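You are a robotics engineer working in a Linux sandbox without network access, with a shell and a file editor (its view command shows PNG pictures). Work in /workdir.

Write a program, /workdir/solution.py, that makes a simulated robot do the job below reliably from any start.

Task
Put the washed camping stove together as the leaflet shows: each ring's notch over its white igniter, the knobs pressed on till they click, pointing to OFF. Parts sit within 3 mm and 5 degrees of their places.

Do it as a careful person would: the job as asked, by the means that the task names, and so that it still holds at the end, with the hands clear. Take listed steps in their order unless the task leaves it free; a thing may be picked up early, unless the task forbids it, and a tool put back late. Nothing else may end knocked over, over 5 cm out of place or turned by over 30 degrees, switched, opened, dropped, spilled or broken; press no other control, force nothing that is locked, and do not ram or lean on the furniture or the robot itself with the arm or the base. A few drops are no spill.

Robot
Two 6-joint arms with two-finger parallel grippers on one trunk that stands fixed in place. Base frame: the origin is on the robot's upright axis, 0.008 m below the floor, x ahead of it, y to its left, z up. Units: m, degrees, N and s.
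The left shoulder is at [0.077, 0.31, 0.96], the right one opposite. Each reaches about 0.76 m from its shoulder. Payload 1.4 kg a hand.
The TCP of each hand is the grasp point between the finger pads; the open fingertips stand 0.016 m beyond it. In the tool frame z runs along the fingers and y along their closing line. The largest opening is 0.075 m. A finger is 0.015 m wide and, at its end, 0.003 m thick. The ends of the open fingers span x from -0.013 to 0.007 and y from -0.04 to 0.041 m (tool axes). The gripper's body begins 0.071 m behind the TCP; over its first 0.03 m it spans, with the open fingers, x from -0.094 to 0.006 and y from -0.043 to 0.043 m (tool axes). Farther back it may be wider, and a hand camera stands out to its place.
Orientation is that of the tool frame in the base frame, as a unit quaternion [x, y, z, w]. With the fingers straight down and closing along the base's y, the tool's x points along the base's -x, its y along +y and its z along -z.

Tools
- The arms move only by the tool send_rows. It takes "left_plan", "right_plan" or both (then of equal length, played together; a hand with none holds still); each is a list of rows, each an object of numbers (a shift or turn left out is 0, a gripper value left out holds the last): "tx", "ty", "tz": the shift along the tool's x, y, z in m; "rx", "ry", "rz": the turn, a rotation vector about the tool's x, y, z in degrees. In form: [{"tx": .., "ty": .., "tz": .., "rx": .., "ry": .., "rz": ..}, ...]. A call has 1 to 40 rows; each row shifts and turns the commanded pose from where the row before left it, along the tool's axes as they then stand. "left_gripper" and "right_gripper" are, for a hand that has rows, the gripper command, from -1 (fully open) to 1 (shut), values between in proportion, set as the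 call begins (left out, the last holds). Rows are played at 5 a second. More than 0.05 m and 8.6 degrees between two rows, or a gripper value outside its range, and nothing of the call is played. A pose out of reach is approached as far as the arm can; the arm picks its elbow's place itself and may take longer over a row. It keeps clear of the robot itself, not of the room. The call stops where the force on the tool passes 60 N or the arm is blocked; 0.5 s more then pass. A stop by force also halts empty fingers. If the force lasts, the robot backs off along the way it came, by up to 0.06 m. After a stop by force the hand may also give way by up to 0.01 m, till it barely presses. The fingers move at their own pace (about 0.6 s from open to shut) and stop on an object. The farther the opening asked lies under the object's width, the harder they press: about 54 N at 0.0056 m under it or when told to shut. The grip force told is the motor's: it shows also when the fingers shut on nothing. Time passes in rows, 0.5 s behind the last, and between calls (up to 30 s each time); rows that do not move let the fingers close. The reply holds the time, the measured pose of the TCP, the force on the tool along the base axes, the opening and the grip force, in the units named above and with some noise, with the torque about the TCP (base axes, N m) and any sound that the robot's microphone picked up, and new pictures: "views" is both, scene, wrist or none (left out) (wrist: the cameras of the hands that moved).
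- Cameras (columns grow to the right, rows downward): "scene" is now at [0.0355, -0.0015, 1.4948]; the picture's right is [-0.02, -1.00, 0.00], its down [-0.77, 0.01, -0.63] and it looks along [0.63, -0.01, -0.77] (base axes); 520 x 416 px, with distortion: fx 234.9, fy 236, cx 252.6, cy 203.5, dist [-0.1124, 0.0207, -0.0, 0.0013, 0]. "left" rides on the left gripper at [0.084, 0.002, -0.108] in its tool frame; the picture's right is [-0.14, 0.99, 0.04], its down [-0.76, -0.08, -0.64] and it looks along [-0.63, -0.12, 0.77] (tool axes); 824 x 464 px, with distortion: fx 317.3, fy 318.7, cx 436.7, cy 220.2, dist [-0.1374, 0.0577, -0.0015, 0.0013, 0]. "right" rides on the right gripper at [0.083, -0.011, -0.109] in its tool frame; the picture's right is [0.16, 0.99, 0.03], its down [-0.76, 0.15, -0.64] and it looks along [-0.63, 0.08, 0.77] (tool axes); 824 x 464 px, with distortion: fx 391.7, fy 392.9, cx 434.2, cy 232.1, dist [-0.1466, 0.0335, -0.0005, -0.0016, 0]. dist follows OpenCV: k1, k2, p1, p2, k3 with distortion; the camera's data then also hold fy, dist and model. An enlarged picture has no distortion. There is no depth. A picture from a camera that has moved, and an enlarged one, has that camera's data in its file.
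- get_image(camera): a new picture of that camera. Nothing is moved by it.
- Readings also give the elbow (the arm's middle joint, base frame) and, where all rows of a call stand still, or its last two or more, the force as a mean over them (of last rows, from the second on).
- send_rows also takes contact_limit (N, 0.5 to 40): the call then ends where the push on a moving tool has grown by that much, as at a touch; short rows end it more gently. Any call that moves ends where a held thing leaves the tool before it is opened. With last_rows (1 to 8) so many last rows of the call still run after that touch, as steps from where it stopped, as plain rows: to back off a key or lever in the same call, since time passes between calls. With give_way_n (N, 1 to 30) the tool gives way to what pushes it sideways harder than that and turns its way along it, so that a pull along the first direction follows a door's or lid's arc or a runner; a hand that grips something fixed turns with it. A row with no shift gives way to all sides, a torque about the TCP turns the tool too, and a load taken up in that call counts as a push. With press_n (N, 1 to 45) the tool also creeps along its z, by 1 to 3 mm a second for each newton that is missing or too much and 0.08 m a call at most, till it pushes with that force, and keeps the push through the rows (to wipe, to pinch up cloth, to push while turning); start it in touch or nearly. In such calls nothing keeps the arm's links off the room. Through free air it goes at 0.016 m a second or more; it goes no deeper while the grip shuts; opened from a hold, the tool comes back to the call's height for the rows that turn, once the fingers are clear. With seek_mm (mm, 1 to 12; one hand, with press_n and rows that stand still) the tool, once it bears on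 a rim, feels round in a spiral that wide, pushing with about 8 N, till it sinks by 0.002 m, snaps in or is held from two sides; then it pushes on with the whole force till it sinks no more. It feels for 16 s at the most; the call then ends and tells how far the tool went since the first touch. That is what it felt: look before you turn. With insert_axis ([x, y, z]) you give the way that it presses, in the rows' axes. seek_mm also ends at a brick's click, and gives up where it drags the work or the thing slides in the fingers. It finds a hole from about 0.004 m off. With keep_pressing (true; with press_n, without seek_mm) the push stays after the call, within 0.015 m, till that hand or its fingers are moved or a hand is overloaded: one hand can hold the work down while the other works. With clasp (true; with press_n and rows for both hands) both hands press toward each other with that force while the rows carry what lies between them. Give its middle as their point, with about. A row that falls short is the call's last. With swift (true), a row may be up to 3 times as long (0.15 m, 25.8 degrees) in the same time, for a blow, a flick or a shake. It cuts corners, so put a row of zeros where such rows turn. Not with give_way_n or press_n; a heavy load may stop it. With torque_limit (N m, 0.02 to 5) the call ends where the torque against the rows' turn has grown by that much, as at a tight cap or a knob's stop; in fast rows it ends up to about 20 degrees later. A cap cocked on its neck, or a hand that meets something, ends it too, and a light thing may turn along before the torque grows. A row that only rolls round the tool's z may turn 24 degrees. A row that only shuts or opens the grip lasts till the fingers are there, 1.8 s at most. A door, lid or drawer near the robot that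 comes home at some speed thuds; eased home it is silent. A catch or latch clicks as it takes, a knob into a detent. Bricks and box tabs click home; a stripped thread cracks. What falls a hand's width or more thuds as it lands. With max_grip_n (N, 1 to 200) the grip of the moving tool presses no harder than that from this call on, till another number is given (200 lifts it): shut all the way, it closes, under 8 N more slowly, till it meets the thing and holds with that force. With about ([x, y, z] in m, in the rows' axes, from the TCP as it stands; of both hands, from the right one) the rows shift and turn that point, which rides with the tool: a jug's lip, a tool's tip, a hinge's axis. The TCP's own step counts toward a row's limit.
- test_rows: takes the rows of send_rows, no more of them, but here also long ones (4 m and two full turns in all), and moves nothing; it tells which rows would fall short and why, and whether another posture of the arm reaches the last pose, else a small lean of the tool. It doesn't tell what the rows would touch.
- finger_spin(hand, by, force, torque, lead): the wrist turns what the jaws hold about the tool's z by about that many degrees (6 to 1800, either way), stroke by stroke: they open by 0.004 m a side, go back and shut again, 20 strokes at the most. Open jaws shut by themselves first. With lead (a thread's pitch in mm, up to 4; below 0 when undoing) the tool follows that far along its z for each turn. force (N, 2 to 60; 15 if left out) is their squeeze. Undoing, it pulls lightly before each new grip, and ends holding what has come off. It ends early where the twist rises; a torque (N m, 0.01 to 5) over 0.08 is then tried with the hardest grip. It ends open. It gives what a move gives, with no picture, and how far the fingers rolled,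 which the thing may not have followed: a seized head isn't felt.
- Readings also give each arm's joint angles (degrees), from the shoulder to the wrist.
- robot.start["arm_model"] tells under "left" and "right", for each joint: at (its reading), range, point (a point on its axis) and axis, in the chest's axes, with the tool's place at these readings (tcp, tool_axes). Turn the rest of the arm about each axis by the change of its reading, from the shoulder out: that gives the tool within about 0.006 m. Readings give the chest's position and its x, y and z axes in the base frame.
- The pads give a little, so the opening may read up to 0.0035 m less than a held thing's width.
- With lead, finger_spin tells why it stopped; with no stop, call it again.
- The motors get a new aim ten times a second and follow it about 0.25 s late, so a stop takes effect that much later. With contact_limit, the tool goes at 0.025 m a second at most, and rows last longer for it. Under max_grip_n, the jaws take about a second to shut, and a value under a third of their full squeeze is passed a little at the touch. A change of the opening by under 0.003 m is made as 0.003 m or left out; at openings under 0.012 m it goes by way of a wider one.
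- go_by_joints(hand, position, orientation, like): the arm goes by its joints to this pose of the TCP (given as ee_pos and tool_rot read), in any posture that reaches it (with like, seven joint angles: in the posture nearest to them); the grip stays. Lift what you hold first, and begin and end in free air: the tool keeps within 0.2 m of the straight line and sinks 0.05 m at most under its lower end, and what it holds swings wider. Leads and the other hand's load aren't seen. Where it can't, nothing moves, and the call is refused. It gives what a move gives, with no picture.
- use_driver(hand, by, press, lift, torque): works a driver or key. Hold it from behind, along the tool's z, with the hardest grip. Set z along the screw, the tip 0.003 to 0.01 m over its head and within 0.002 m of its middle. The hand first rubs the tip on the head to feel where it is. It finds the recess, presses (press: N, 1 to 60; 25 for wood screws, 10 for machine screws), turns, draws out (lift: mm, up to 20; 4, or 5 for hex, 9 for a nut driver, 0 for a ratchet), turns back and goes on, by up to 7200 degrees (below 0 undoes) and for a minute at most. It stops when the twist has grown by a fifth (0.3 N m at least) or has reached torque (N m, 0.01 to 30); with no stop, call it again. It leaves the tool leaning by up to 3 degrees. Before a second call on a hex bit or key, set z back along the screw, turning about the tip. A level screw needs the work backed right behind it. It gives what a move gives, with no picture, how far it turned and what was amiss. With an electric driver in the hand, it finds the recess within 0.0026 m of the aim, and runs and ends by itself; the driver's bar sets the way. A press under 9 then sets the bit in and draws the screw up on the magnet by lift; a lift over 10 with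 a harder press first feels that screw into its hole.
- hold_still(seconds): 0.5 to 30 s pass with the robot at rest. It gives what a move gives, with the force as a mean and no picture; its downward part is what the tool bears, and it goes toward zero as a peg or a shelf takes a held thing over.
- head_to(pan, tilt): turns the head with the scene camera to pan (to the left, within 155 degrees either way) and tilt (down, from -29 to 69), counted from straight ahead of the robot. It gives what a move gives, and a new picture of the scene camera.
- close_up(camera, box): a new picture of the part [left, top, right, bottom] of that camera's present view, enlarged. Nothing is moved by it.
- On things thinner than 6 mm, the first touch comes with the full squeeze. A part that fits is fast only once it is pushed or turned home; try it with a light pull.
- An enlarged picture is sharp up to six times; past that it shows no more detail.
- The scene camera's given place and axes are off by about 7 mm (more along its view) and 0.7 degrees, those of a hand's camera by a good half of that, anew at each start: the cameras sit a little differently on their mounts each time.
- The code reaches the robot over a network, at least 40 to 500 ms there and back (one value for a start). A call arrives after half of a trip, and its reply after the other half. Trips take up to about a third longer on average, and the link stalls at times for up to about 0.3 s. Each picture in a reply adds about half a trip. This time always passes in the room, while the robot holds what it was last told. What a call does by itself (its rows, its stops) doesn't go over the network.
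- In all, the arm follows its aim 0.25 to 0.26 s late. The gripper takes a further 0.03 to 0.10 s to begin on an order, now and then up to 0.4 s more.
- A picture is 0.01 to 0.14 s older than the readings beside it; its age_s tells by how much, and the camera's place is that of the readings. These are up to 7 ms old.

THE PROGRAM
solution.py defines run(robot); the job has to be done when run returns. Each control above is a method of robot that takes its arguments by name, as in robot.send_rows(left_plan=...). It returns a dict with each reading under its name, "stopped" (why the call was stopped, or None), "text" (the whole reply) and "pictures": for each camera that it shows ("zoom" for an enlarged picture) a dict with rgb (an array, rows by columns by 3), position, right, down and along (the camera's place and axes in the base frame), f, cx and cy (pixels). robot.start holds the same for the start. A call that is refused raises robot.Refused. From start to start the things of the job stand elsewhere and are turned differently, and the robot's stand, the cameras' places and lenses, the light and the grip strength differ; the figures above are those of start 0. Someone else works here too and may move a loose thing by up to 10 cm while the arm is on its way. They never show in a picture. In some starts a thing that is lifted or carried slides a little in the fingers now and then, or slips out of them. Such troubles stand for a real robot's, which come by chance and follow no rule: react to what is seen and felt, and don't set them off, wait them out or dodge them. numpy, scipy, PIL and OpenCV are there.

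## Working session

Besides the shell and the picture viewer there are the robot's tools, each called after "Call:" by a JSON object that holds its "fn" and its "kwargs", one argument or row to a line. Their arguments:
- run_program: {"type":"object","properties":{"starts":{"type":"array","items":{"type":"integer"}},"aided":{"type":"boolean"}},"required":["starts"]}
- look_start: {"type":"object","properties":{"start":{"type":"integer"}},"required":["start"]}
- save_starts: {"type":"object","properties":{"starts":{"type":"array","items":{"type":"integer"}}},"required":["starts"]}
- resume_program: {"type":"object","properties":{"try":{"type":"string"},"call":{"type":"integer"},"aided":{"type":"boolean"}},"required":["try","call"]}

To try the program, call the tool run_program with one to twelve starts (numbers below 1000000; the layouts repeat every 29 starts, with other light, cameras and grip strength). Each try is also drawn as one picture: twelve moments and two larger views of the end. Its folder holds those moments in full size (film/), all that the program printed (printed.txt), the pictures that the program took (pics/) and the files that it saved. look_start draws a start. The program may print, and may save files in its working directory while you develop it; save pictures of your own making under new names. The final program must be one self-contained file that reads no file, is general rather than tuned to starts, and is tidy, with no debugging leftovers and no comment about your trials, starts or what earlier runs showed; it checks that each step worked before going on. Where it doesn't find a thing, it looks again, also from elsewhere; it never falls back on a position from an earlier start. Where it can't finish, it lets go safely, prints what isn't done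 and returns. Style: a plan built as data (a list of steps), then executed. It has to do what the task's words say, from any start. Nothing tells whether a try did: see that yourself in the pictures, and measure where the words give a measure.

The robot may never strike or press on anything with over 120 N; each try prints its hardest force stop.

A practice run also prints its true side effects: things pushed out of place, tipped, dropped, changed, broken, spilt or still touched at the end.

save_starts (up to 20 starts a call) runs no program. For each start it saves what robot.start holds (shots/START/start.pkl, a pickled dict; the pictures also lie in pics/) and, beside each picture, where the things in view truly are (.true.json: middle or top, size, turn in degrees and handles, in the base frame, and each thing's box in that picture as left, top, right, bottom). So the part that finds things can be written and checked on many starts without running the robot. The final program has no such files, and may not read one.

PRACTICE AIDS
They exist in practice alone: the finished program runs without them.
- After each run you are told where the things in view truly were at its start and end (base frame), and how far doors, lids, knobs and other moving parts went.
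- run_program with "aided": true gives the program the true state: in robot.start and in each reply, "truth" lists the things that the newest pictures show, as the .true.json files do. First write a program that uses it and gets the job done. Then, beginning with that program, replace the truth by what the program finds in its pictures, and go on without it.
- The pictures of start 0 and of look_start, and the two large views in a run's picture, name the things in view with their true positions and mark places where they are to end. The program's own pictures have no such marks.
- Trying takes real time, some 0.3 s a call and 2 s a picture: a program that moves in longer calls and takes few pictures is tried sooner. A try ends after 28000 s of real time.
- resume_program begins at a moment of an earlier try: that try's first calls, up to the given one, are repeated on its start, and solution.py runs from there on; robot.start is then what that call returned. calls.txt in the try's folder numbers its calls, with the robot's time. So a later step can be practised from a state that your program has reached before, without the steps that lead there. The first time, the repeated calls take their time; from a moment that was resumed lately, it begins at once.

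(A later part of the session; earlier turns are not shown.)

```bash
cd /workdir && cat src/_doc.txt src/a_geometry.py src/b_shape.py src/c_models.py
```

```text
"""Puts a camping stove together: burner rings, caps, pan supports and knobs, in the leaflet's order.

Things are found by laying edge models of them on the cameras' pictures. The stove doubles as the
landmark against which each arm's errors are learnt. PLAN, at the end, lists the steps; run()
keeps taking the first one that the latest look at the table shows as not done.
"""
import contextlib
import copy
import functools
import itertools
import re
from dataclasses import dataclass, field, replace

import cv2
import numpy as np
from scipy.ndimage import maximum_filter1d, median_filter, uniform_filter1d
from scipy.signal import correlate
from scipy.spatial import ConvexHull
from scipy.spatial.transform import Rotation

MM = 0.001
DEG = np.pi / 180
UP = np.array([0.0, 0.0, 1.0])
inv = np.linalg.inv
norm = np.linalg.norm


# ---------------------------------------------------------------- geometry

def rotation(vectors):
    vectors = np.array(vectors, float)
    return Rotation.from_rotvec(vectors.reshape(-1, 3)).as_matrix().reshape(*vectors.shape, 3)


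def rotation_vector(matrix):
    return Rotation.from_matrix(matrix[:3, :3]).as_rotvec()


def frame(axes=np.eye(3), origin=(0, 0, 0)):
    poses = np.tile(np.eye(4), (*np.broadcast_shapes(np.shape(axes)[:-2], np.shape(origin)[:-1]), 1, 1))
    poses[..., :3, :3], poses[..., :3, 3] = axes, origin
    return poses


def upright(origin, yaw=0.0):
    return frame(rotation(np.multiply.outer(yaw, UP)), origin)


def raised(poses, height):
    return frame(origin=np.multiply.outer(height, UP)) @ poses


def apply(poses, points):
    origins = poses[..., None, :3, 3] if poses.ndim > 2 else poses[:3, 3]
    return np.asarray(points, float) @ poses[..., :3, :3].swapaxes(-1, -2) + origins


def nudged(poses, steps):
    """Each pose shifted by its step[:3] and turned by step[3:] about its own origin, in outer axes."""
    return frame(rotation(steps[..., 3:]) @ poses[..., :3, :3], poses[..., :3, 3] + steps[..., :3])


def offset(start, end):
    """The step that nudges one pose into another."""
    return np.r_[end[:3, 3] - start[:3, 3], rotation_vector(end[:3, :3] @ start[:3, :3].T)]


def yaw_of(pose):
    return np.arctan2(pose[1, 0] - pose[0, 1], pose[0, 0] + pose[1, 1])


def tilt_of(pose):
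    return np.arccos(np.clip(pose[2, 2], -1, 1))


def wrapped(angle, period=2 * np.pi):
    return (angle + period / 2) % period - period / 2


def unit(vectors):
    return vectors / (norm(vectors, axis=-1, keepdims=True) + 1e-12)


def dot(a, b):
    return np.einsum("...i,...i->...", a, b)


def circle(radius, corners=32, middle=(0, 0)):
    angles = np.arange(corners) * 2 * np.pi / corners
    return np.c_[np.cos(angles), np.sin(angles)] * radius + middle


def rectangle(x0, x1, y0, y1):
    return np.array([[x0, y0], [x1, y0], [x1, y1], [x0, y1]], float)


def level(outline, z):
    return np.c_[outline, np.full(len(outline), float(z))]


def distance(start, end):
    """How far apart two poses are, with a turn counted as its arc at a hand's length."""
    return norm(offset(start, end) * [1, 1, 1, 0.15, 0.15, 0.15])
# ---------------------------------------------------------------- shapes

DARK, SHADED, LIGHT = 0.0, 0.5, 1.0


class Shape:
    """A thing as the cameras see it: convex blocks, and short edges between faces of known tone.

    It is drawn in millimetres at nominal size and stored in metres. Each edge row holds its
    middle, its run, the normals of the faces on its left and right, and their two tones.
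    """

    def __init__(self, tint=(0.75, 0.25, 0.0)):
        self.tint, self.is_toned = tint, True
        self.edges = np.zeros((0, 14))
        self.faces = []                  # the planes of each block
        self.balls = np.zeros((0, 4))    # and a ball round it

    def add_edges(self, starts, ends, normals, tones, pieces=1):
        run = (ends - starts) / pieces * MM
        left, right = (np.broadcast_to(normal, starts.shape) for normal in normals)
        for piece in range(pieces):
            rows = np.c_[starts * MM + run * (piece + 0.5), run, left, right,
                         np.tile(tones, (len(starts), 1))]
            self.edges = np.r_[self.edges, rows]

    def add_mark(self, outline, tone=DARK, pieces=1, sides=slice(None)):
        """A flat patch of colour; the outline runs anticlockwise as seen from outside."""
        normal = unit(np.cross(outline[1] - outline[0], outline[2] - outline[1]))
        self.add_edges(outline[sides], np.roll(outline, -1, 0)[sides], (normal, normal),
                       (tone, DARK if tone == LIGHT else LIGHT), pieces)

    def add_block(self, corners):
        middle = corners.mean(0)
        self.balls = np.r_[self.balls, [np.r_[middle, norm(corners - middle, axis=1).max()] * MM]]
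        self.faces.append(np.unique(ConvexHull(corners * MM).equations.round(6), axis=0))

    def add_loft(self, outlines, tones=DARK, pieces=(1, 2), solid=True):
        """A body through a stack of outlines; tones are those of its foot, each band and its top."""
        stack = np.array(outlines, float)
        ahead = np.roll(stack, -1, 1)
        axis = np.tile(unit(stack[-1].mean(0) - stack[0].mean(0)), (1, stack.shape[1], 1))
        normals = np.r_[-axis, unit(np.cross((ahead - stack)[:-1], np.diff(stack, axis=0))), axis]
        tones = np.broadcast_to(tones, len(normals))
        for i, outline in enumerate(stack):
            self.add_edges(outline, ahead[i], normals[[i + 1, i]], tones[[i + 1, i]], pieces[0])
            if i:
                self.add_edges(stack[i - 1], outline, (np.roll(normals[i], 1, 0), normals[i]),
                               tones[[i, i]], pieces[1])
        if solid:
            self.add_block(stack.reshape(-1, 3))

    def add_turned(self, profile, tones=DARK, middle=(0, 0), corners=32):
        self.add_loft([level(circle(radius, corners, middle), z) for radius, z in profile], tones)

    def scaled(self, scale):
        shape = copy.copy(self)
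        shape.edges = np.c_[self.edges[:, :6] * scale, self.edges[:, 6:]]
        shape.balls = self.balls * scale
        shape.faces = [faces * [1, 1, 1, scale] for faces in self.faces]
        return shape

    def untoned(self):
        """The shape with just its outlines and creases, of which either side may show darker."""
        shape, flatness = copy.copy(self), dot(self.edges[:, 6:9], self.edges[:, 9:12])
        shape.edges = np.c_[self.edges[:, :12], np.outer(flatness < 0.6, [DARK, SHADED])][flatness < 0.9999]
        shape.tint, shape.is_toned = (0.3, 0.3, 0.4), False
        return shape

    def evidence(self, slopes):
        """How much a rise in brightness toward an edge's light side speaks for the edge."""
        return slopes if self.is_toned else 1.4 * abs(slopes)    # creases are faint

    def hides(self, points, eye, margin):
        """Which points lie behind this shape, grown by a margin, as seen from the eye."""
        hidden = np.zeros(len(points), bool)
        rays = eye - points
        sights = eye - self.balls[:, :3]
        passing = dot(sights, sights) - (unit(rays) @ sights.T) ** 2 < (self.balls[:, 3] + 2 * abs(margin)) ** 2
        for block in np.flatnonzero(passing.any(0)):
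            near, faces = np.flatnonzero(passing[:, block]), self.faces[block]
            rate = rays[near] @ faces[:, :3].T + 1e-12
            cross = (margin - faces[:, 3] - points[near] @ faces[:, :3].T) / rate
            enter = np.where(rate < 0, cross, 0).max(1, initial=0)
            leave = np.where(rate > 0, cross, 1).min(1, initial=1)
            hidden[near[enter < leave]] = True
        return hidden

    def seen_from(self, eye):
        """The edges that show from the eye, and for each +1 if its left is the darker side, else -1."""
        sight = unit(eye - self.edges[:, :3])
        facing = np.c_[dot(sight, self.edges[:, 6:9]), dot(sight, self.edges[:, 9:12])] > 0
        left, right = np.where(facing, self.edges[:, 12:], LIGHT).T
        shown = np.flatnonzero(left != right)
        # A toned outline is lost in front of the same shape as well as behind it.
        start = np.where(facing[shown].all(1) | (not self.is_toned), 0.5 * MM, -0.3)[:, None]
        shown = shown[~self.hides(self.edges[shown, :3] + sight[shown] * start, eye, -0.05 * MM)]
        return shown, np.sign(right - left)[shown]
# ---------------------------------------------------------------- the stove, its parts and the fingers

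# Nominal millimetres. The stove's frame lies in the middle of its top plate, x to the right, y to the back.
STOVE_HALF, STOVE_HEIGHT = (240, 120), 58.2
BAYS, BURNER_Y, SPINDLE_Y = (-155, 0, 155), 33.6, -86.4
WELL_HALF, WELL_DEPTH, SPINDLE_WIDTH = 65.5, 4.9, 6
BURNER_TOP, IGNITER_TOP, SPINDLE_TOP, COLLAR_TOP = 7.6, 18, 12.7, 2.7
DOTS = ((-24.9, -86.35, 3.84), (-17.0, -107.85, 2.26))
RING_RADIUS = {"small": 19, "medium": 23, "large": 27}
RING_SLOTS = {"small": 16, "medium": 19, "large": 22}
RING_SPIGOT, RING_TOP, NOTCH, CAP_SPIGOT, POST = 11, 25, 7, 5, 59
# Cuts through a finger, in the tool frame: z, back x, front x, inner y, outer y.
FINGER_SECTIONS = ((-53, -80, 6.6, 2.4, 24.7), (-35, -49.9, 6.6, 2.4, 17.25), (-11, -28.8, 6.6, 0.55, 7.3),
                   (15, -6.3, 6.8, 0, 2.5), (16.2, -3.95, 5.0, 0, 2.45))


def stove_shape(sizes):
    shape = Shape(tint=(0.0, 0.8, 0.2))
    wall = np.array([[-60, WELL_HALF, -WELL_DEPTH], [60, WELL_HALF, -WELL_DEPTH],
                     [60, WELL_HALF, -0.4], [-60, WELL_HALF, -0.4]])
    for x, size in zip(BAYS, sizes):
        radius, middle = RING_RADIUS[size] + 0.9, (x, BURNER_Y)
        for dx, y, dot_radius in DOTS:
            shape.add_mark(level(circle(dot_radius, 20, (x + dx, y)), 0))
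        shape.add_mark(level([[x, -66.42], [x + 4.36, -58.26], [x - 4.36, -58.26]], 0), pieces=5)
        for side in range(4):
            shape.add_mark(apply(upright([*middle, 0], side * np.pi / 2), wall), pieces=16, sides=[0, 2])
        shape.add_loft([level(circle(radius, 48, middle), z) for z in (-WELL_DEPTH, 8.0)],
                       (LIGHT, SHADED, LIGHT), solid=False)
        shape.add_block(np.vstack([level(circle(radius, 12, middle), z) for z in (-WELL_DEPTH, 7.0)]))
        add_bore(shape, radius / 2 + 0.15, 8.1, middle)
    shape.add_block(np.vstack([level(rectangle(-240, 240, -119, 120), z) for z in (-STOVE_HEIGHT, -WELL_DEPTH - 0.5)]))
    return shape


def add_bore(shape, radius, z, middle=(0, 0)):
    """The mouth of a round hole, whose far wall shows darker than the face around it."""
    rim, inward = level(circle(radius, 32, middle), z), -level(circle(1, 32), 0)
    shape.add_edges(rim, np.roll(rim, -1, 0), (inward, inward), (SHADED, LIGHT))


def slot_angles(size):
    """Where a ring's flame slots lie, counted from its notch."""
    first = np.arcsin(NOTCH / 2 / RING_RADIUS[size]) + 12.2 * DEG
    return np.linspace(first, 2 * np.pi - first, RING_SLOTS[size])


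def ring_shape(size):
    """A burner ring standing on its spigot, with the notch toward -y."""
    shape, radius = Shape(), RING_RADIUS[size]
    side = np.array([[radius + 0.1, y, z] for y, z in rectangle(-0.8, 0.8, 20.3, RING_TOP)])
    top = level(rectangle(radius - 1.9, radius + 0.1, -0.8, 0.8), RING_TOP)
    for angle in slot_angles(size):
        turn = upright((0, 0, 0), angle - np.pi / 2)
        shape.add_mark(apply(turn, top), sides=[0, 2, 3])
        shape.add_mark(apply(turn, side), sides=[1, 3], pieces=2)
        shape.add_mark(apply(turn, side), sides=[0])
    shape.add_mark(level(circle(radius / 2 - 4.0, 24), 18.2))
    add_bore(shape, radius - 8.15, RING_TOP - 0.45)
    profile = [(radius / 2, 0.3), (radius / 2, RING_SPIGOT), (radius, RING_SPIGOT), (radius, RING_TOP - 0.2),
               (radius - 8.15, RING_TOP - 0.2), (radius - 8.15, 18.2)]
    shape.add_loft([level(circle(size), z) for size, z in profile], LIGHT, pieces=(1, 3), solid=False)
    inner, outer = circle(radius - 7.8, 12), circle(radius - 0.5, 12)
    for i in range(12):
        wall = np.array([inner[i - 1], inner[i], outer[i], outer[i - 1]])
        shape.add_block(np.r_[level(wall, RING_SPIGOT), level(wall, RING_TOP - 0.3)])
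    shape.add_block(np.r_[level(circle(radius / 2, 12), 0), level(circle(radius / 2, 12), 17)])
    shape.add_block(np.r_[level(inner, RING_SPIGOT), level(inner, 17)])
    return shape


def cap_shape(size):
    shape, radius = Shape(), RING_RADIUS[size] + 2
    shape.add_turned([(radius, CAP_SPIGOT), (radius, 9.15), (radius - 1, 9.9), (radius * 0.6, 10.6), (1, 11)],
                     corners=64)
    shape.add_turned([(radius - 11.2, 0.4), (radius - 11.2, CAP_SPIGOT - 0.1)], corners=48)
    return shape


def knob_shape():
    """A knob with its white pointer toward +y."""
    def bar(radius, z):
        corner = circle(radius, 8, (3.2, 13.25))[:3]
        half = np.r_[corner, corner[::-1] * [-1, 1]]
        return level(np.r_[half, -half], z)

    shape = Shape()
    shape.add_turned([(3.3, 3), (3.3, 0.4), (18, 0.4), (18, 9.55), (16, 11.75)], corners=48)
    shape.add_loft([bar(2.77, 11), bar(2.77, 21.85), bar(1.96, 23.8), bar(0.3, 24.6)], pieces=(3, 3))
    shape.add_mark(level(rectangle(-1.57, 1.57, 1.9, 14.1), 25), LIGHT, pieces=5)
    return shape


def support_shape():
    shape = Shape()
    bars = ((rectangle(57.75, 64.25, -64.25, 64.25), 0.3, 6.95, (14, 1)),
            (rectangle(54.1, 64.0, -3.75, 3.75), 2.0, 44.2, (1, 6)),
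            (rectangle(21.6, 64.0, -3.75, 3.75), 36.3, 44.2, (6, 2)))
    for side, (outline, foot, top, pieces) in itertools.product(range(4), bars):
        turn = upright((0, 0, 0), side * np.pi / 2)
        shape.add_loft([apply(turn, level(outline, z)) for z in (foot, top)], pieces=pieces)
    shape.edges = shape.edges[norm(shape.edges[:, 3:6], axis=1) > 1.0 * MM]
    return shape


@functools.lru_cache(maxsize=None)
def finger_shape(width):
    """Both fingers and the body behind them, in the tool frame."""
    shape, half = Shape(), width / MM / 2
    for side in (1, -1):
        stack = [level(rectangle(back, front, *sorted([side * (half + inner), side * (half + outer)])), z)
                 for z, back, front, inner, outer in FINGER_SECTIONS]
        shape.add_loft(stack, pieces=(3, 10), solid=False)
        for lower, upper in zip(stack, stack[1:]):
            shape.add_block(np.r_[lower, upper])
    shape.edges = shape.edges[(shape.edges[:, 2] > -52.9 * MM) & (shape.edges[:, 0] > -40 * MM)]
    shape.add_block(np.vstack([level(rectangle(-96, 7, -half - 27, half + 27), z) for z in (-200, -54)]))
    return shape
```

```bash
cd /workdir && cat src/d_vision.py src/f_world.py
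```

```text
# ---------------------------------------------------------------- vision

class View:
    """One picture. told is the camera's pose as the robot reports it, pose the best known one."""

    def __init__(self, picture):
        self.rgb = picture["rgb"]
        self.size = np.array(self.rgb.shape[1::-1])
        self.focal = np.array([picture["f"], picture.get("fy", picture["f"])])
        self.middle = np.array([picture["cx"], picture["cy"]])
        self.dist = picture.get("dist", np.zeros(5))
        axes = Rotation.from_matrix(np.c_[picture["right"], picture["down"], picture["along"]])
        self.told = self.pose = frame(axes.as_matrix(), picture["position"])
        self.cache = {}

    @property
    def eye(self):
        return self.pose[:3, 3]

    def project(self, points):
        local = (points - self.eye) @ self.pose[:3, :3]
        depth = np.maximum(local[..., 2], 1e-4)
        x, y = local[..., 0] / depth, local[..., 1] / depth
        k1, k2, p1, p2, k3 = self.dist
        r = np.minimum(x * x + y * y, 3.5)
        gain = 1 + r * (k1 + r * (k2 + r * k3)) + 2 * np.clip(p1 * y + p2 * x, -0.1, 0.1)
        return np.stack([x * gain + p2 * r, y * gain + p1 * r], -1) * self.focal + self.middle

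    def holds(self, pixels, border=3):
        return ((pixels > border) & (pixels < self.size - 1 - border)).all(-1)

    def pixel_size(self, points):
        return np.maximum((points - self.eye) @ self.pose[:3, 2], 0.02) / self.focal[0]

    def relief(self, tint, blur):
        """The brightness less its soft shadows, and the direction of its gradient, fading out where that is weak."""
        if (tint, blur) not in self.cache:
            grey = self.rgb.astype(np.float32) @ np.array(tint, np.float32)
            grey, soft = (cv2.GaussianBlur(grey, (0, 0), size) for size in (blur, 3 * blur))
            slopes = np.dstack(np.gradient(grey - 0.8 * soft)[::-1])
            slopes /= np.hypot(norm(slopes, axis=2), (grey + 30) / (28 * blur))[..., None]
            self.cache[tint, blur] = grey - 0.8 * soft, slopes
        return self.cache[tint, blur]


def sample(image, pixels, method=cv2.INTER_LINEAR):
    return cv2.remap(image, np.clip(pixels, -9, 9999).astype(np.float32), None, method)


def in_sight(points, eye, screens):
    free = np.ones(len(points), bool)
    for screen, place in screens:
        free &= ~screen.hides(apply(inv(place), points), apply(inv(place), eye), 1.2 * MM)
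    return free


def visible_edges(shape, pose, eye, screens):
    """Middles and runs (darker side on the left) of the edges that no screen hides, in the shape's frame."""
    shown, sign = shape.seen_from(apply(inv(pose), eye))
    points, runs = shape.edges[shown, :3], shape.edges[shown, 3:6] * sign[:, None]
    free = in_sight(apply(pose, points), eye, screens)
    return points[free], runs[free]


def drawn(view, pose, points, runs):
    """Edges in a picture: their pixels, their normals toward the light side, and their lengths."""
    pixels = view.project(apply(pose, points))
    along = (view.project(apply(pose, points + runs / 10)) - pixels) * 10
    return pixels, unit(along)[:, ::-1] * [-1, 1], norm(along, axis=1)


def grid(reach, step, axes):
    ticks = np.arange(-round(reach / step), round(reach / step) + 1) * step
    return np.array(list(itertools.product(ticks, repeat=len(axes)))) @ axes


def shifts(reach, step, axes=np.eye(3)[:2]):
    return frame(origin=grid(reach, step, axes))


def turns(reach, step, centre):
    return frame(rotation(grid(reach, step, np.eye(3))), centre) @ frame(origin=-centre)


def match(view, shape, poses, moves, grain, screens=(), keep=1):
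    """Try each move on each pose of the shape; (score, pose) of every pose's best few, the best first."""
    results = []
    for pose in poses:
        points, runs = visible_edges(shape, pose, view.eye, screens)
        pixels, normals, lengths = drawn(view, pose, points, runs)
        used = np.flatnonzero(view.holds(pixels))
        used = used[::1 + len(used) // 300]
        if len(used) < 12:
            continue
        points = apply(pose, points[used])
        blur = max(0.75, round(2 * grain / np.median(view.pixel_size(points))) / 2)
        weights = np.minimum(lengths[used], 4 * blur)
        moved = points @ moves[:, :3, :3].transpose(0, 2, 1) + moves[:, None, :3, 3]
        slopes = sample(view.relief(shape.tint, blur)[1], view.project(moved))
        scores = shape.evidence(dot(slopes, normals[used])) @ weights / weights.sum()
        results += [(scores[i], moves[i] @ pose) for i in np.argsort(-scores)[:keep]]
    return sorted(results, key=lambda result: -result[0])


def nearest_steps(view, shape, pixels, normals, lengths, reach):
    """Along each normal, the strongest nearby step from dark to light: its pixel and its steepness."""
    grey, ticks = view.relief(shape.tint, 0.75)[0], np.arange(-reach - 1, reach + 1.01, 0.5)
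    across = pixels[:, None] + normals[:, None] * ticks[:, None]
    along = (normals[:, ::-1] * [1, -1] * np.minimum(lengths, 8)[:, None])[:, None]
    profile = sum(sample(grey, across + along * share, cv2.INTER_CUBIC) for share in (-0.25, 0, 0.25)) / 3
    slope = shape.evidence(profile[:, 2:] - profile[:, :-2])
    before, here, after, ticks = slope[:, :-2], slope[:, 1:-1], slope[:, 2:], ticks[2:-2]
    peaks = np.where((here >= before) & (here > after), here, 0)
    best = np.arange(len(pixels)), (peaks * np.exp(-(ticks / reach) ** 2)).argmax(1)
    bend = np.minimum(before[best] - 2 * here[best] + after[best], -1e-6)
    shift = ticks[best[1]] + np.clip((before[best] - after[best]) / bend, -1, 1) / 4
    return pixels + normals * shift[:, None], peaks[best]


@dataclass
class Fit:
    pose: np.ndarray
    share: float = 0.0       # of the edges that should show, those found in place
    count: int = 0
    quality: float = 0.0     # the share, lessened where the picture's edges run another way
    doubt: np.ndarray = field(default_factory=lambda: np.eye(6))


def fit(views, shape, guess, spread, reaches, screens=(), about=None, start=None):
    """Lay a shape's edges on those of pictures taken from one place.

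    spread is how far the guess may be off along and round the axes of the frame `about`
    (by default upright at the guess); reaches are the search widths of the rounds, in metres.
    """
    about = frame(origin=guess[:3, 3]) if about is None else about
    prior = np.diag(np.asarray(spread, float) ** -2)
    step = np.zeros(6) if start is None else offset(np.eye(4), inv(about) @ start @ inv(guess) @ about)
    result = Fit(guess)

    def moved(by):
        return about @ nudged(np.eye(4), by) @ inv(about) @ guess

    for reach in reaches:
        pose = moved(step)
        points, runs = visible_edges(shape, pose, views[0].eye, screens)
        seen, facts = [], []
        for view in views:
            pixels, normals, lengths = drawn(view, pose, points, runs)
            used = view.holds(pixels, 5)
            if used.sum() < 4:
                continue
            pixel = view.pixel_size(apply(pose, points[used]))
            width = max(2, round(reach / np.median(pixel)))
            found, steepness = nearest_steps(view, shape, pixels[used], normals[used], lengths[used], width)
            seen.append((view, points[used], found, normals[used]))
            facts.append(np.c_[np.minimum(lengths[used] / 3, 1), steepness > 1.7,
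                               np.hypot(0.25, 0.1 * MM / pixel), np.full(len(found), width)])
        if not seen:
            return Fit(guess)
        weight, sharp, noise, width = np.vstack(facts).T

        def misses(by):
            place = moved(by)
            return np.concatenate([dot(view.project(apply(place, where)) - found, normals)
                                   for view, where, found, normals in seen], -1)

        for narrowing in (2, 4, 6, 8):
            miss = misses(step)
            slope = (misses(step + np.eye(6) * 1e-6) - miss) * 1e6
            trust = weight * sharp / noise ** 2 / (1 + (miss / np.maximum(2 * noise, width / narrowing)) ** 2) ** 2
            doubt = inv(slope * trust @ slope.T / 4 + prior)
            step = step - doubt @ (slope * trust @ miss / 4 + prior @ step)
        good = sharp * (abs(misses(step)) < 3 * noise)
        result = Fit(moved(step), good @ weight / weight.sum(), int(good @ weight), 0.0, doubt)
    agreement = np.concatenate([dot(sample(view.relief(shape.tint, 0.75)[1], found[None])[0], normals)
                                for view, _, found, normals in seen])
    result.quality = (good * np.maximum(shape.evidence(agreement), 0)) @ weight / weight.sum()
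    return result


class TopView:
    """Pictures laid out on a level plane, as seen from above."""

    CORNER, CELL, CELLS = np.array([0.14, -0.9]), 1.6 * MM, (510, 1150)

    def __init__(self, views, height):
        self.height = height
        self.points = self.place(np.dstack(np.indices(self.CELLS)))
        self.rgb = np.zeros((*self.CELLS, 3), np.float32)
        self.known = np.zeros(self.CELLS, bool)
        for view in views:
            pixels = view.project(self.points)
            inside = view.holds(pixels)
            self.rgb[inside] = sample(view.rgb, pixels)[inside]
            self.known |= inside

    def place(self, cells):
        flat = self.CORNER + cells * self.CELL
        return np.concatenate([flat, np.full_like(flat[..., :1], self.height)], -1)

    def at(self, image, points):
        return sample(image, ((points[..., :2] - self.CORNER) / self.CELL)[None, :, ::-1])[0]

    def blurred(self, image, size):
        return cv2.GaussianBlur(image, (0, 0), size / self.CELL)

    def grain(self):
        """Twice the direction across the edges, as complex numbers that fade out where there is none."""
        rgb = self.blurred(self.rgb, 1.2 * MM)
        down, across = np.gradient(rgb, axis=(0, 1))
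        squared = (down + 1j * across) ** 2
        return squared.sum(2) / (abs(squared).sum(2) + (1 + norm(rgb, axis=2) / 50) ** 2)

    def disc(self, size):
        return cv2.getStructuringElement(cv2.MORPH_ELLIPSE, (int(size / self.CELL) | 1,) * 2)

    def peaks(self, image, apart, least, most):
        """Places of the highest local maxima that lie some way apart."""
        cells = np.argwhere((image >= cv2.dilate(image, self.disc(apart))) & (image > least) & self.known)
        chosen = []
        for point in self.place(cells[np.argsort(-image[tuple(cells.T)])]):
            if len(chosen) < most and all(norm(point - other) > apart for other in chosen):
                chosen.append(point)
        return chosen


def stove_guesses(views, height):
    """(pose, scale) at which the red dots on the stove's top would explain small red spots."""
    top = TopView(views, height)
    red = top.blurred((top.rgb[..., 0] - top.rgb[..., 1]) / (top.rgb.sum(2) + 60), 1.2 * MM)
    rim = top.disc(22 * MM)
    rim[1:-1, 1:-1] &= 1 - cv2.erode(rim, np.ones((3, 3)))[1:-1, 1:-1]
    spots = red - cv2.dilate(red, rim)
    nearby = np.clip(cv2.dilate(spots, top.disc(10 * MM)), 0, 0.08)
    dots = np.array([[bay + x, y, 0] for bay in BAYS for x, y, _ in DOTS]) * MM
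    guesses = []
    for left, right in itertools.permutations(top.peaks(spots, 15 * MM, 0.03, 40), 2):
        scale = norm(right - left) / (BAYS[2] * MM)
        if 0.8 < scale < 1.25:
            for first in (0, 2):
                pose = upright(left, np.arctan2(*(right - left)[1::-1])) @ frame(origin=-dots[first] * scale)
                guesses.append((top.at(nearby, apply(pose, dots * scale)).sum(), pose, scale))
    return [guess[1:] for guess in sorted(guesses, key=lambda guess: -guess[0])[:4]]
# ---------------------------------------------------------------- what is known of the table

KINDS = ("ring", "cap", "support", "knob")
HEIGHT = {"ring": RING_TOP, "cap": 11, "support": 44.2, "knob": 25}
WEIGHT = {"ring": 0.3, "cap": 0.6, "support": 4.0, "knob": 0.2}    # roughly, in newtons
SYMMETRY = {"ring": 1, "cap": 24, "support": 4, "knob": 1}
SEAT_LEVEL = {"ring": BURNER_TOP - RING_SPIGOT, "cap": BURNER_TOP - RING_SPIGOT + RING_TOP - CAP_SPIGOT - 0.8,
              "support": -WELL_DEPTH, "knob": COLLAR_TOP}


@dataclass(eq=False)
class Part:
    kind: str
    size: str = ""
    pose: np.ndarray = None
    bay: int = None          # where on the stove it sits; None while it is loose
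    tries: int = 0           # at getting it there

    def __str__(self):
        return f"{self.size} {self.kind}".strip()

    @property
    def radius(self):
        return {"support": 64.5, "knob": 18}.get(self.kind) or RING_RADIUS[self.size] + 2 * (self.kind == "cap")

    @property
    def outline(self):
        rim = circle(self.radius, 32)
        return rim * self.radius / abs(rim).max(1, keepdims=True) if self.kind == "support" else rim[::2]

    @property
    def hull(self):
        """Points on the rims by which it can rest on a plane."""
        shares = {"ring": [(0.5, 0), (1, RING_SPIGOT), (1, RING_TOP)], "knob": [(1, 0), (1, 10), (0.45, 25)],
                  "cap": [(0.55, 0), (1, CAP_SPIGOT), (1, 9), (0.6, 11)], "support": [(1, 0), (1, HEIGHT["support"])]}
        return np.vstack([level(self.outline * share, z) for share, z in shares[self.kind]])

    @property
    def is_tumbled(self):
        return self.kind != "support" and self.pose is not None and tilt_of(self.pose) > 12 * DEG


@functools.lru_cache(maxsize=None)
def shape_of(kind, size, scale):
    maker = {"stove": stove_shape, "ring": ring_shape, "cap": cap_shape, "support": support_shape, "knob": knob_shape}
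    return (maker[kind](size) if size else maker[kind]()).scaled(scale)


@dataclass
class World:
    stove: np.ndarray
    scale: float
    sizes: tuple             # of the burners, from left to right
    parts: list = field(default_factory=list)
    extent: np.ndarray = None    # points that are known to lie over the table
    margin: float = 3 * MM       # kept beside things

    @property
    def mm(self):
        """The length of one nominal millimetre."""
        return self.scale * MM

    @property
    def table(self):
        return self.stove[2, 3] - STOVE_HEIGHT * self.mm

    def shape(self, part=None):
        return shape_of(part.kind, part.size, self.scale) if part else shape_of("stove", self.sizes, self.scale)

    def middle(self, part):
        return apply(part.pose, (0, 0, HEIGHT[part.kind] / 2 * self.mm))

    def on_stove(self, *point):
        return self.stove @ frame(origin=np.array(point) * self.mm)

    def seat(self, kind, bay):
        return self.on_stove(BAYS[bay], SPINDLE_Y if kind == "knob" else BURNER_Y, SEAT_LEVEL[kind])

    def move_stove(self, pose):
        for part in self.parts:
            if part.bay is not None:
                part.pose = pose @ inv(self.stove) @ part.pose
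        self.stove = pose

    def floor(self, points):
        """The height of the table, the stove's top or a burner's well under each point."""
        x, y, _ = np.moveaxis(apply(inv(self.stove), points) / self.mm, -1, 0)
        in_well = np.maximum(abs(wrapped(x, BAYS[2])), abs(y - BURNER_Y)) < WELL_HALF - self.margin / MM
        on_top = np.maximum(abs(x) - STOVE_HALF[0], abs(y) - STOVE_HALF[1]) < self.margin / MM
        return self.table + on_top * (STOVE_HEIGHT - in_well * WELL_DEPTH) * self.mm

    def empty_bays(self, kind):
        return [bay for bay in range(len(BAYS)) if not self.fitted(kind, bay)]

    def loose(self, kind):
        return [part for part in self.parts if part.kind == kind and part.bay is None]

    def bay_for(self, part):
        """Where a part belongs; those that are all alike keep their order, or a seat that they are already over."""
        def travel(bays):
            ways = [norm((self.seat(part.kind, bay) - other.pose)[:2, 3]) for bay, other in zip(bays, loose)]
            return sum(way ** 2 - (way < 0.02) for way in ways)

        if part.size or part.bay is not None:
            return self.sizes.index(part.size) if part.size else part.bay
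        loose = self.loose(part.kind)
        return min(itertools.permutations(self.empty_bays(part.kind)), key=travel)[loose.index(part)]

    def fitted(self, kind, bay):
        return next((part for part in self.parts if (part.kind, part.bay) == (kind, bay)), None)

    def body(self, part):
        return apply(part.pose, part.hull * self.mm)

    def lying_over(self, part):
        """The parts that overlap this one from above, the highest last."""
        def top(thing):
            return self.body(thing)[:, 2].max()

        near = [other for other in self.parts
                if norm((self.middle(other) - self.middle(part))[:2]) < (other.radius + part.radius - 5) * self.mm]
        return sorted((other for other in near if top(other) > top(part)), key=top)

    def is_seated(self, part, bay):
        """Whether a part has sunk into its place, which then leaves it less play than the tolerances."""
        miss = inv(self.seat(part.kind, bay)) @ part.pose
        turn = 0 if part.kind == "cap" else wrapped(yaw_of(miss), 2 * np.pi / SYMMETRY[part.kind])
        return (norm(miss[:2, 3]) < (4.5 if part.kind == "cap" else 2.8) * MM and abs(miss[2, 3]) < 1.6 * MM
                and tilt_of(miss) < 3 * DEG and abs(turn) < 3.5 * DEG)

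    def screens(self, thing=None):
        """All that can hide a part, or the stove."""
        others = [(self.shape(part), part.pose) for part in self.parts if part is not thing]
        return others + [(self.shape(), self.stove)] * (thing is not None)

    def obstacles(self, moving):
        """Upright boxes with round corners: pose of the top, half sizes without the rounding, its radius."""
        boxes = [(self.on_stove(0, 0, -WELL_DEPTH), STOVE_HALF, 0),
                 (self.on_stove(0, STOVE_HALF[1], -10), (STOVE_HALF[0] - 20, 22), 0),    # the gas inlet
                 (self.on_stove(0, 320, 220), (260, 100), 0),                            # the leaflet
                 (upright(TRUNK[2] * UP), TRUNK[:2] / self.mm, 0)]
        for x, size in zip(BAYS, self.sizes):
            boxes += [(self.on_stove(x, BURNER_Y, BURNER_TOP), (0, 0), RING_RADIUS[size] + 1),
                      (self.on_stove(x, BURNER_Y, IGNITER_TOP), (0, 0), RING_RADIUS[size] - 2),
                      (self.on_stove(x, SPINDLE_Y, SPINDLE_TOP), (0, 0), 4)]
        for part in self.parts:
            if part is not moving:
                square, body = part.radius * (part.kind == "support"), self.body(part)
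                boxes.append((upright([*body.mean(0)[:2], body[:, 2].max()], yaw_of(part.pose)),
                              (square, square), part.radius - square))
        return boxes

    def gaps(self, points, moving=None):
        """How far each point is from the table and from all on it but the moving part."""
        gaps = points[..., 2] - self.floor(points)
        flat = points[..., :2] @ [1, 1j]
        for top, (length, width), radius in self.obstacles(moving):
            local = (flat - top[:2, 3] @ [1, 1j]) * np.exp(-1j * yaw_of(top))
            x, y = abs(local.real) - length * self.mm, abs(local.imag) - width * self.mm
            aside = np.where((x > 0) & (y > 0), np.sqrt(x * x + y * y), np.maximum(x, y)) - radius * self.mm
            gaps = np.minimum(gaps, np.maximum(aside - self.margin, points[..., 2] - top[2, 3]))
        return gaps

    def is_free(self, place):
        return self.gaps(place[:3, 3] + UP * 4 * MM) > 2 * MM
```

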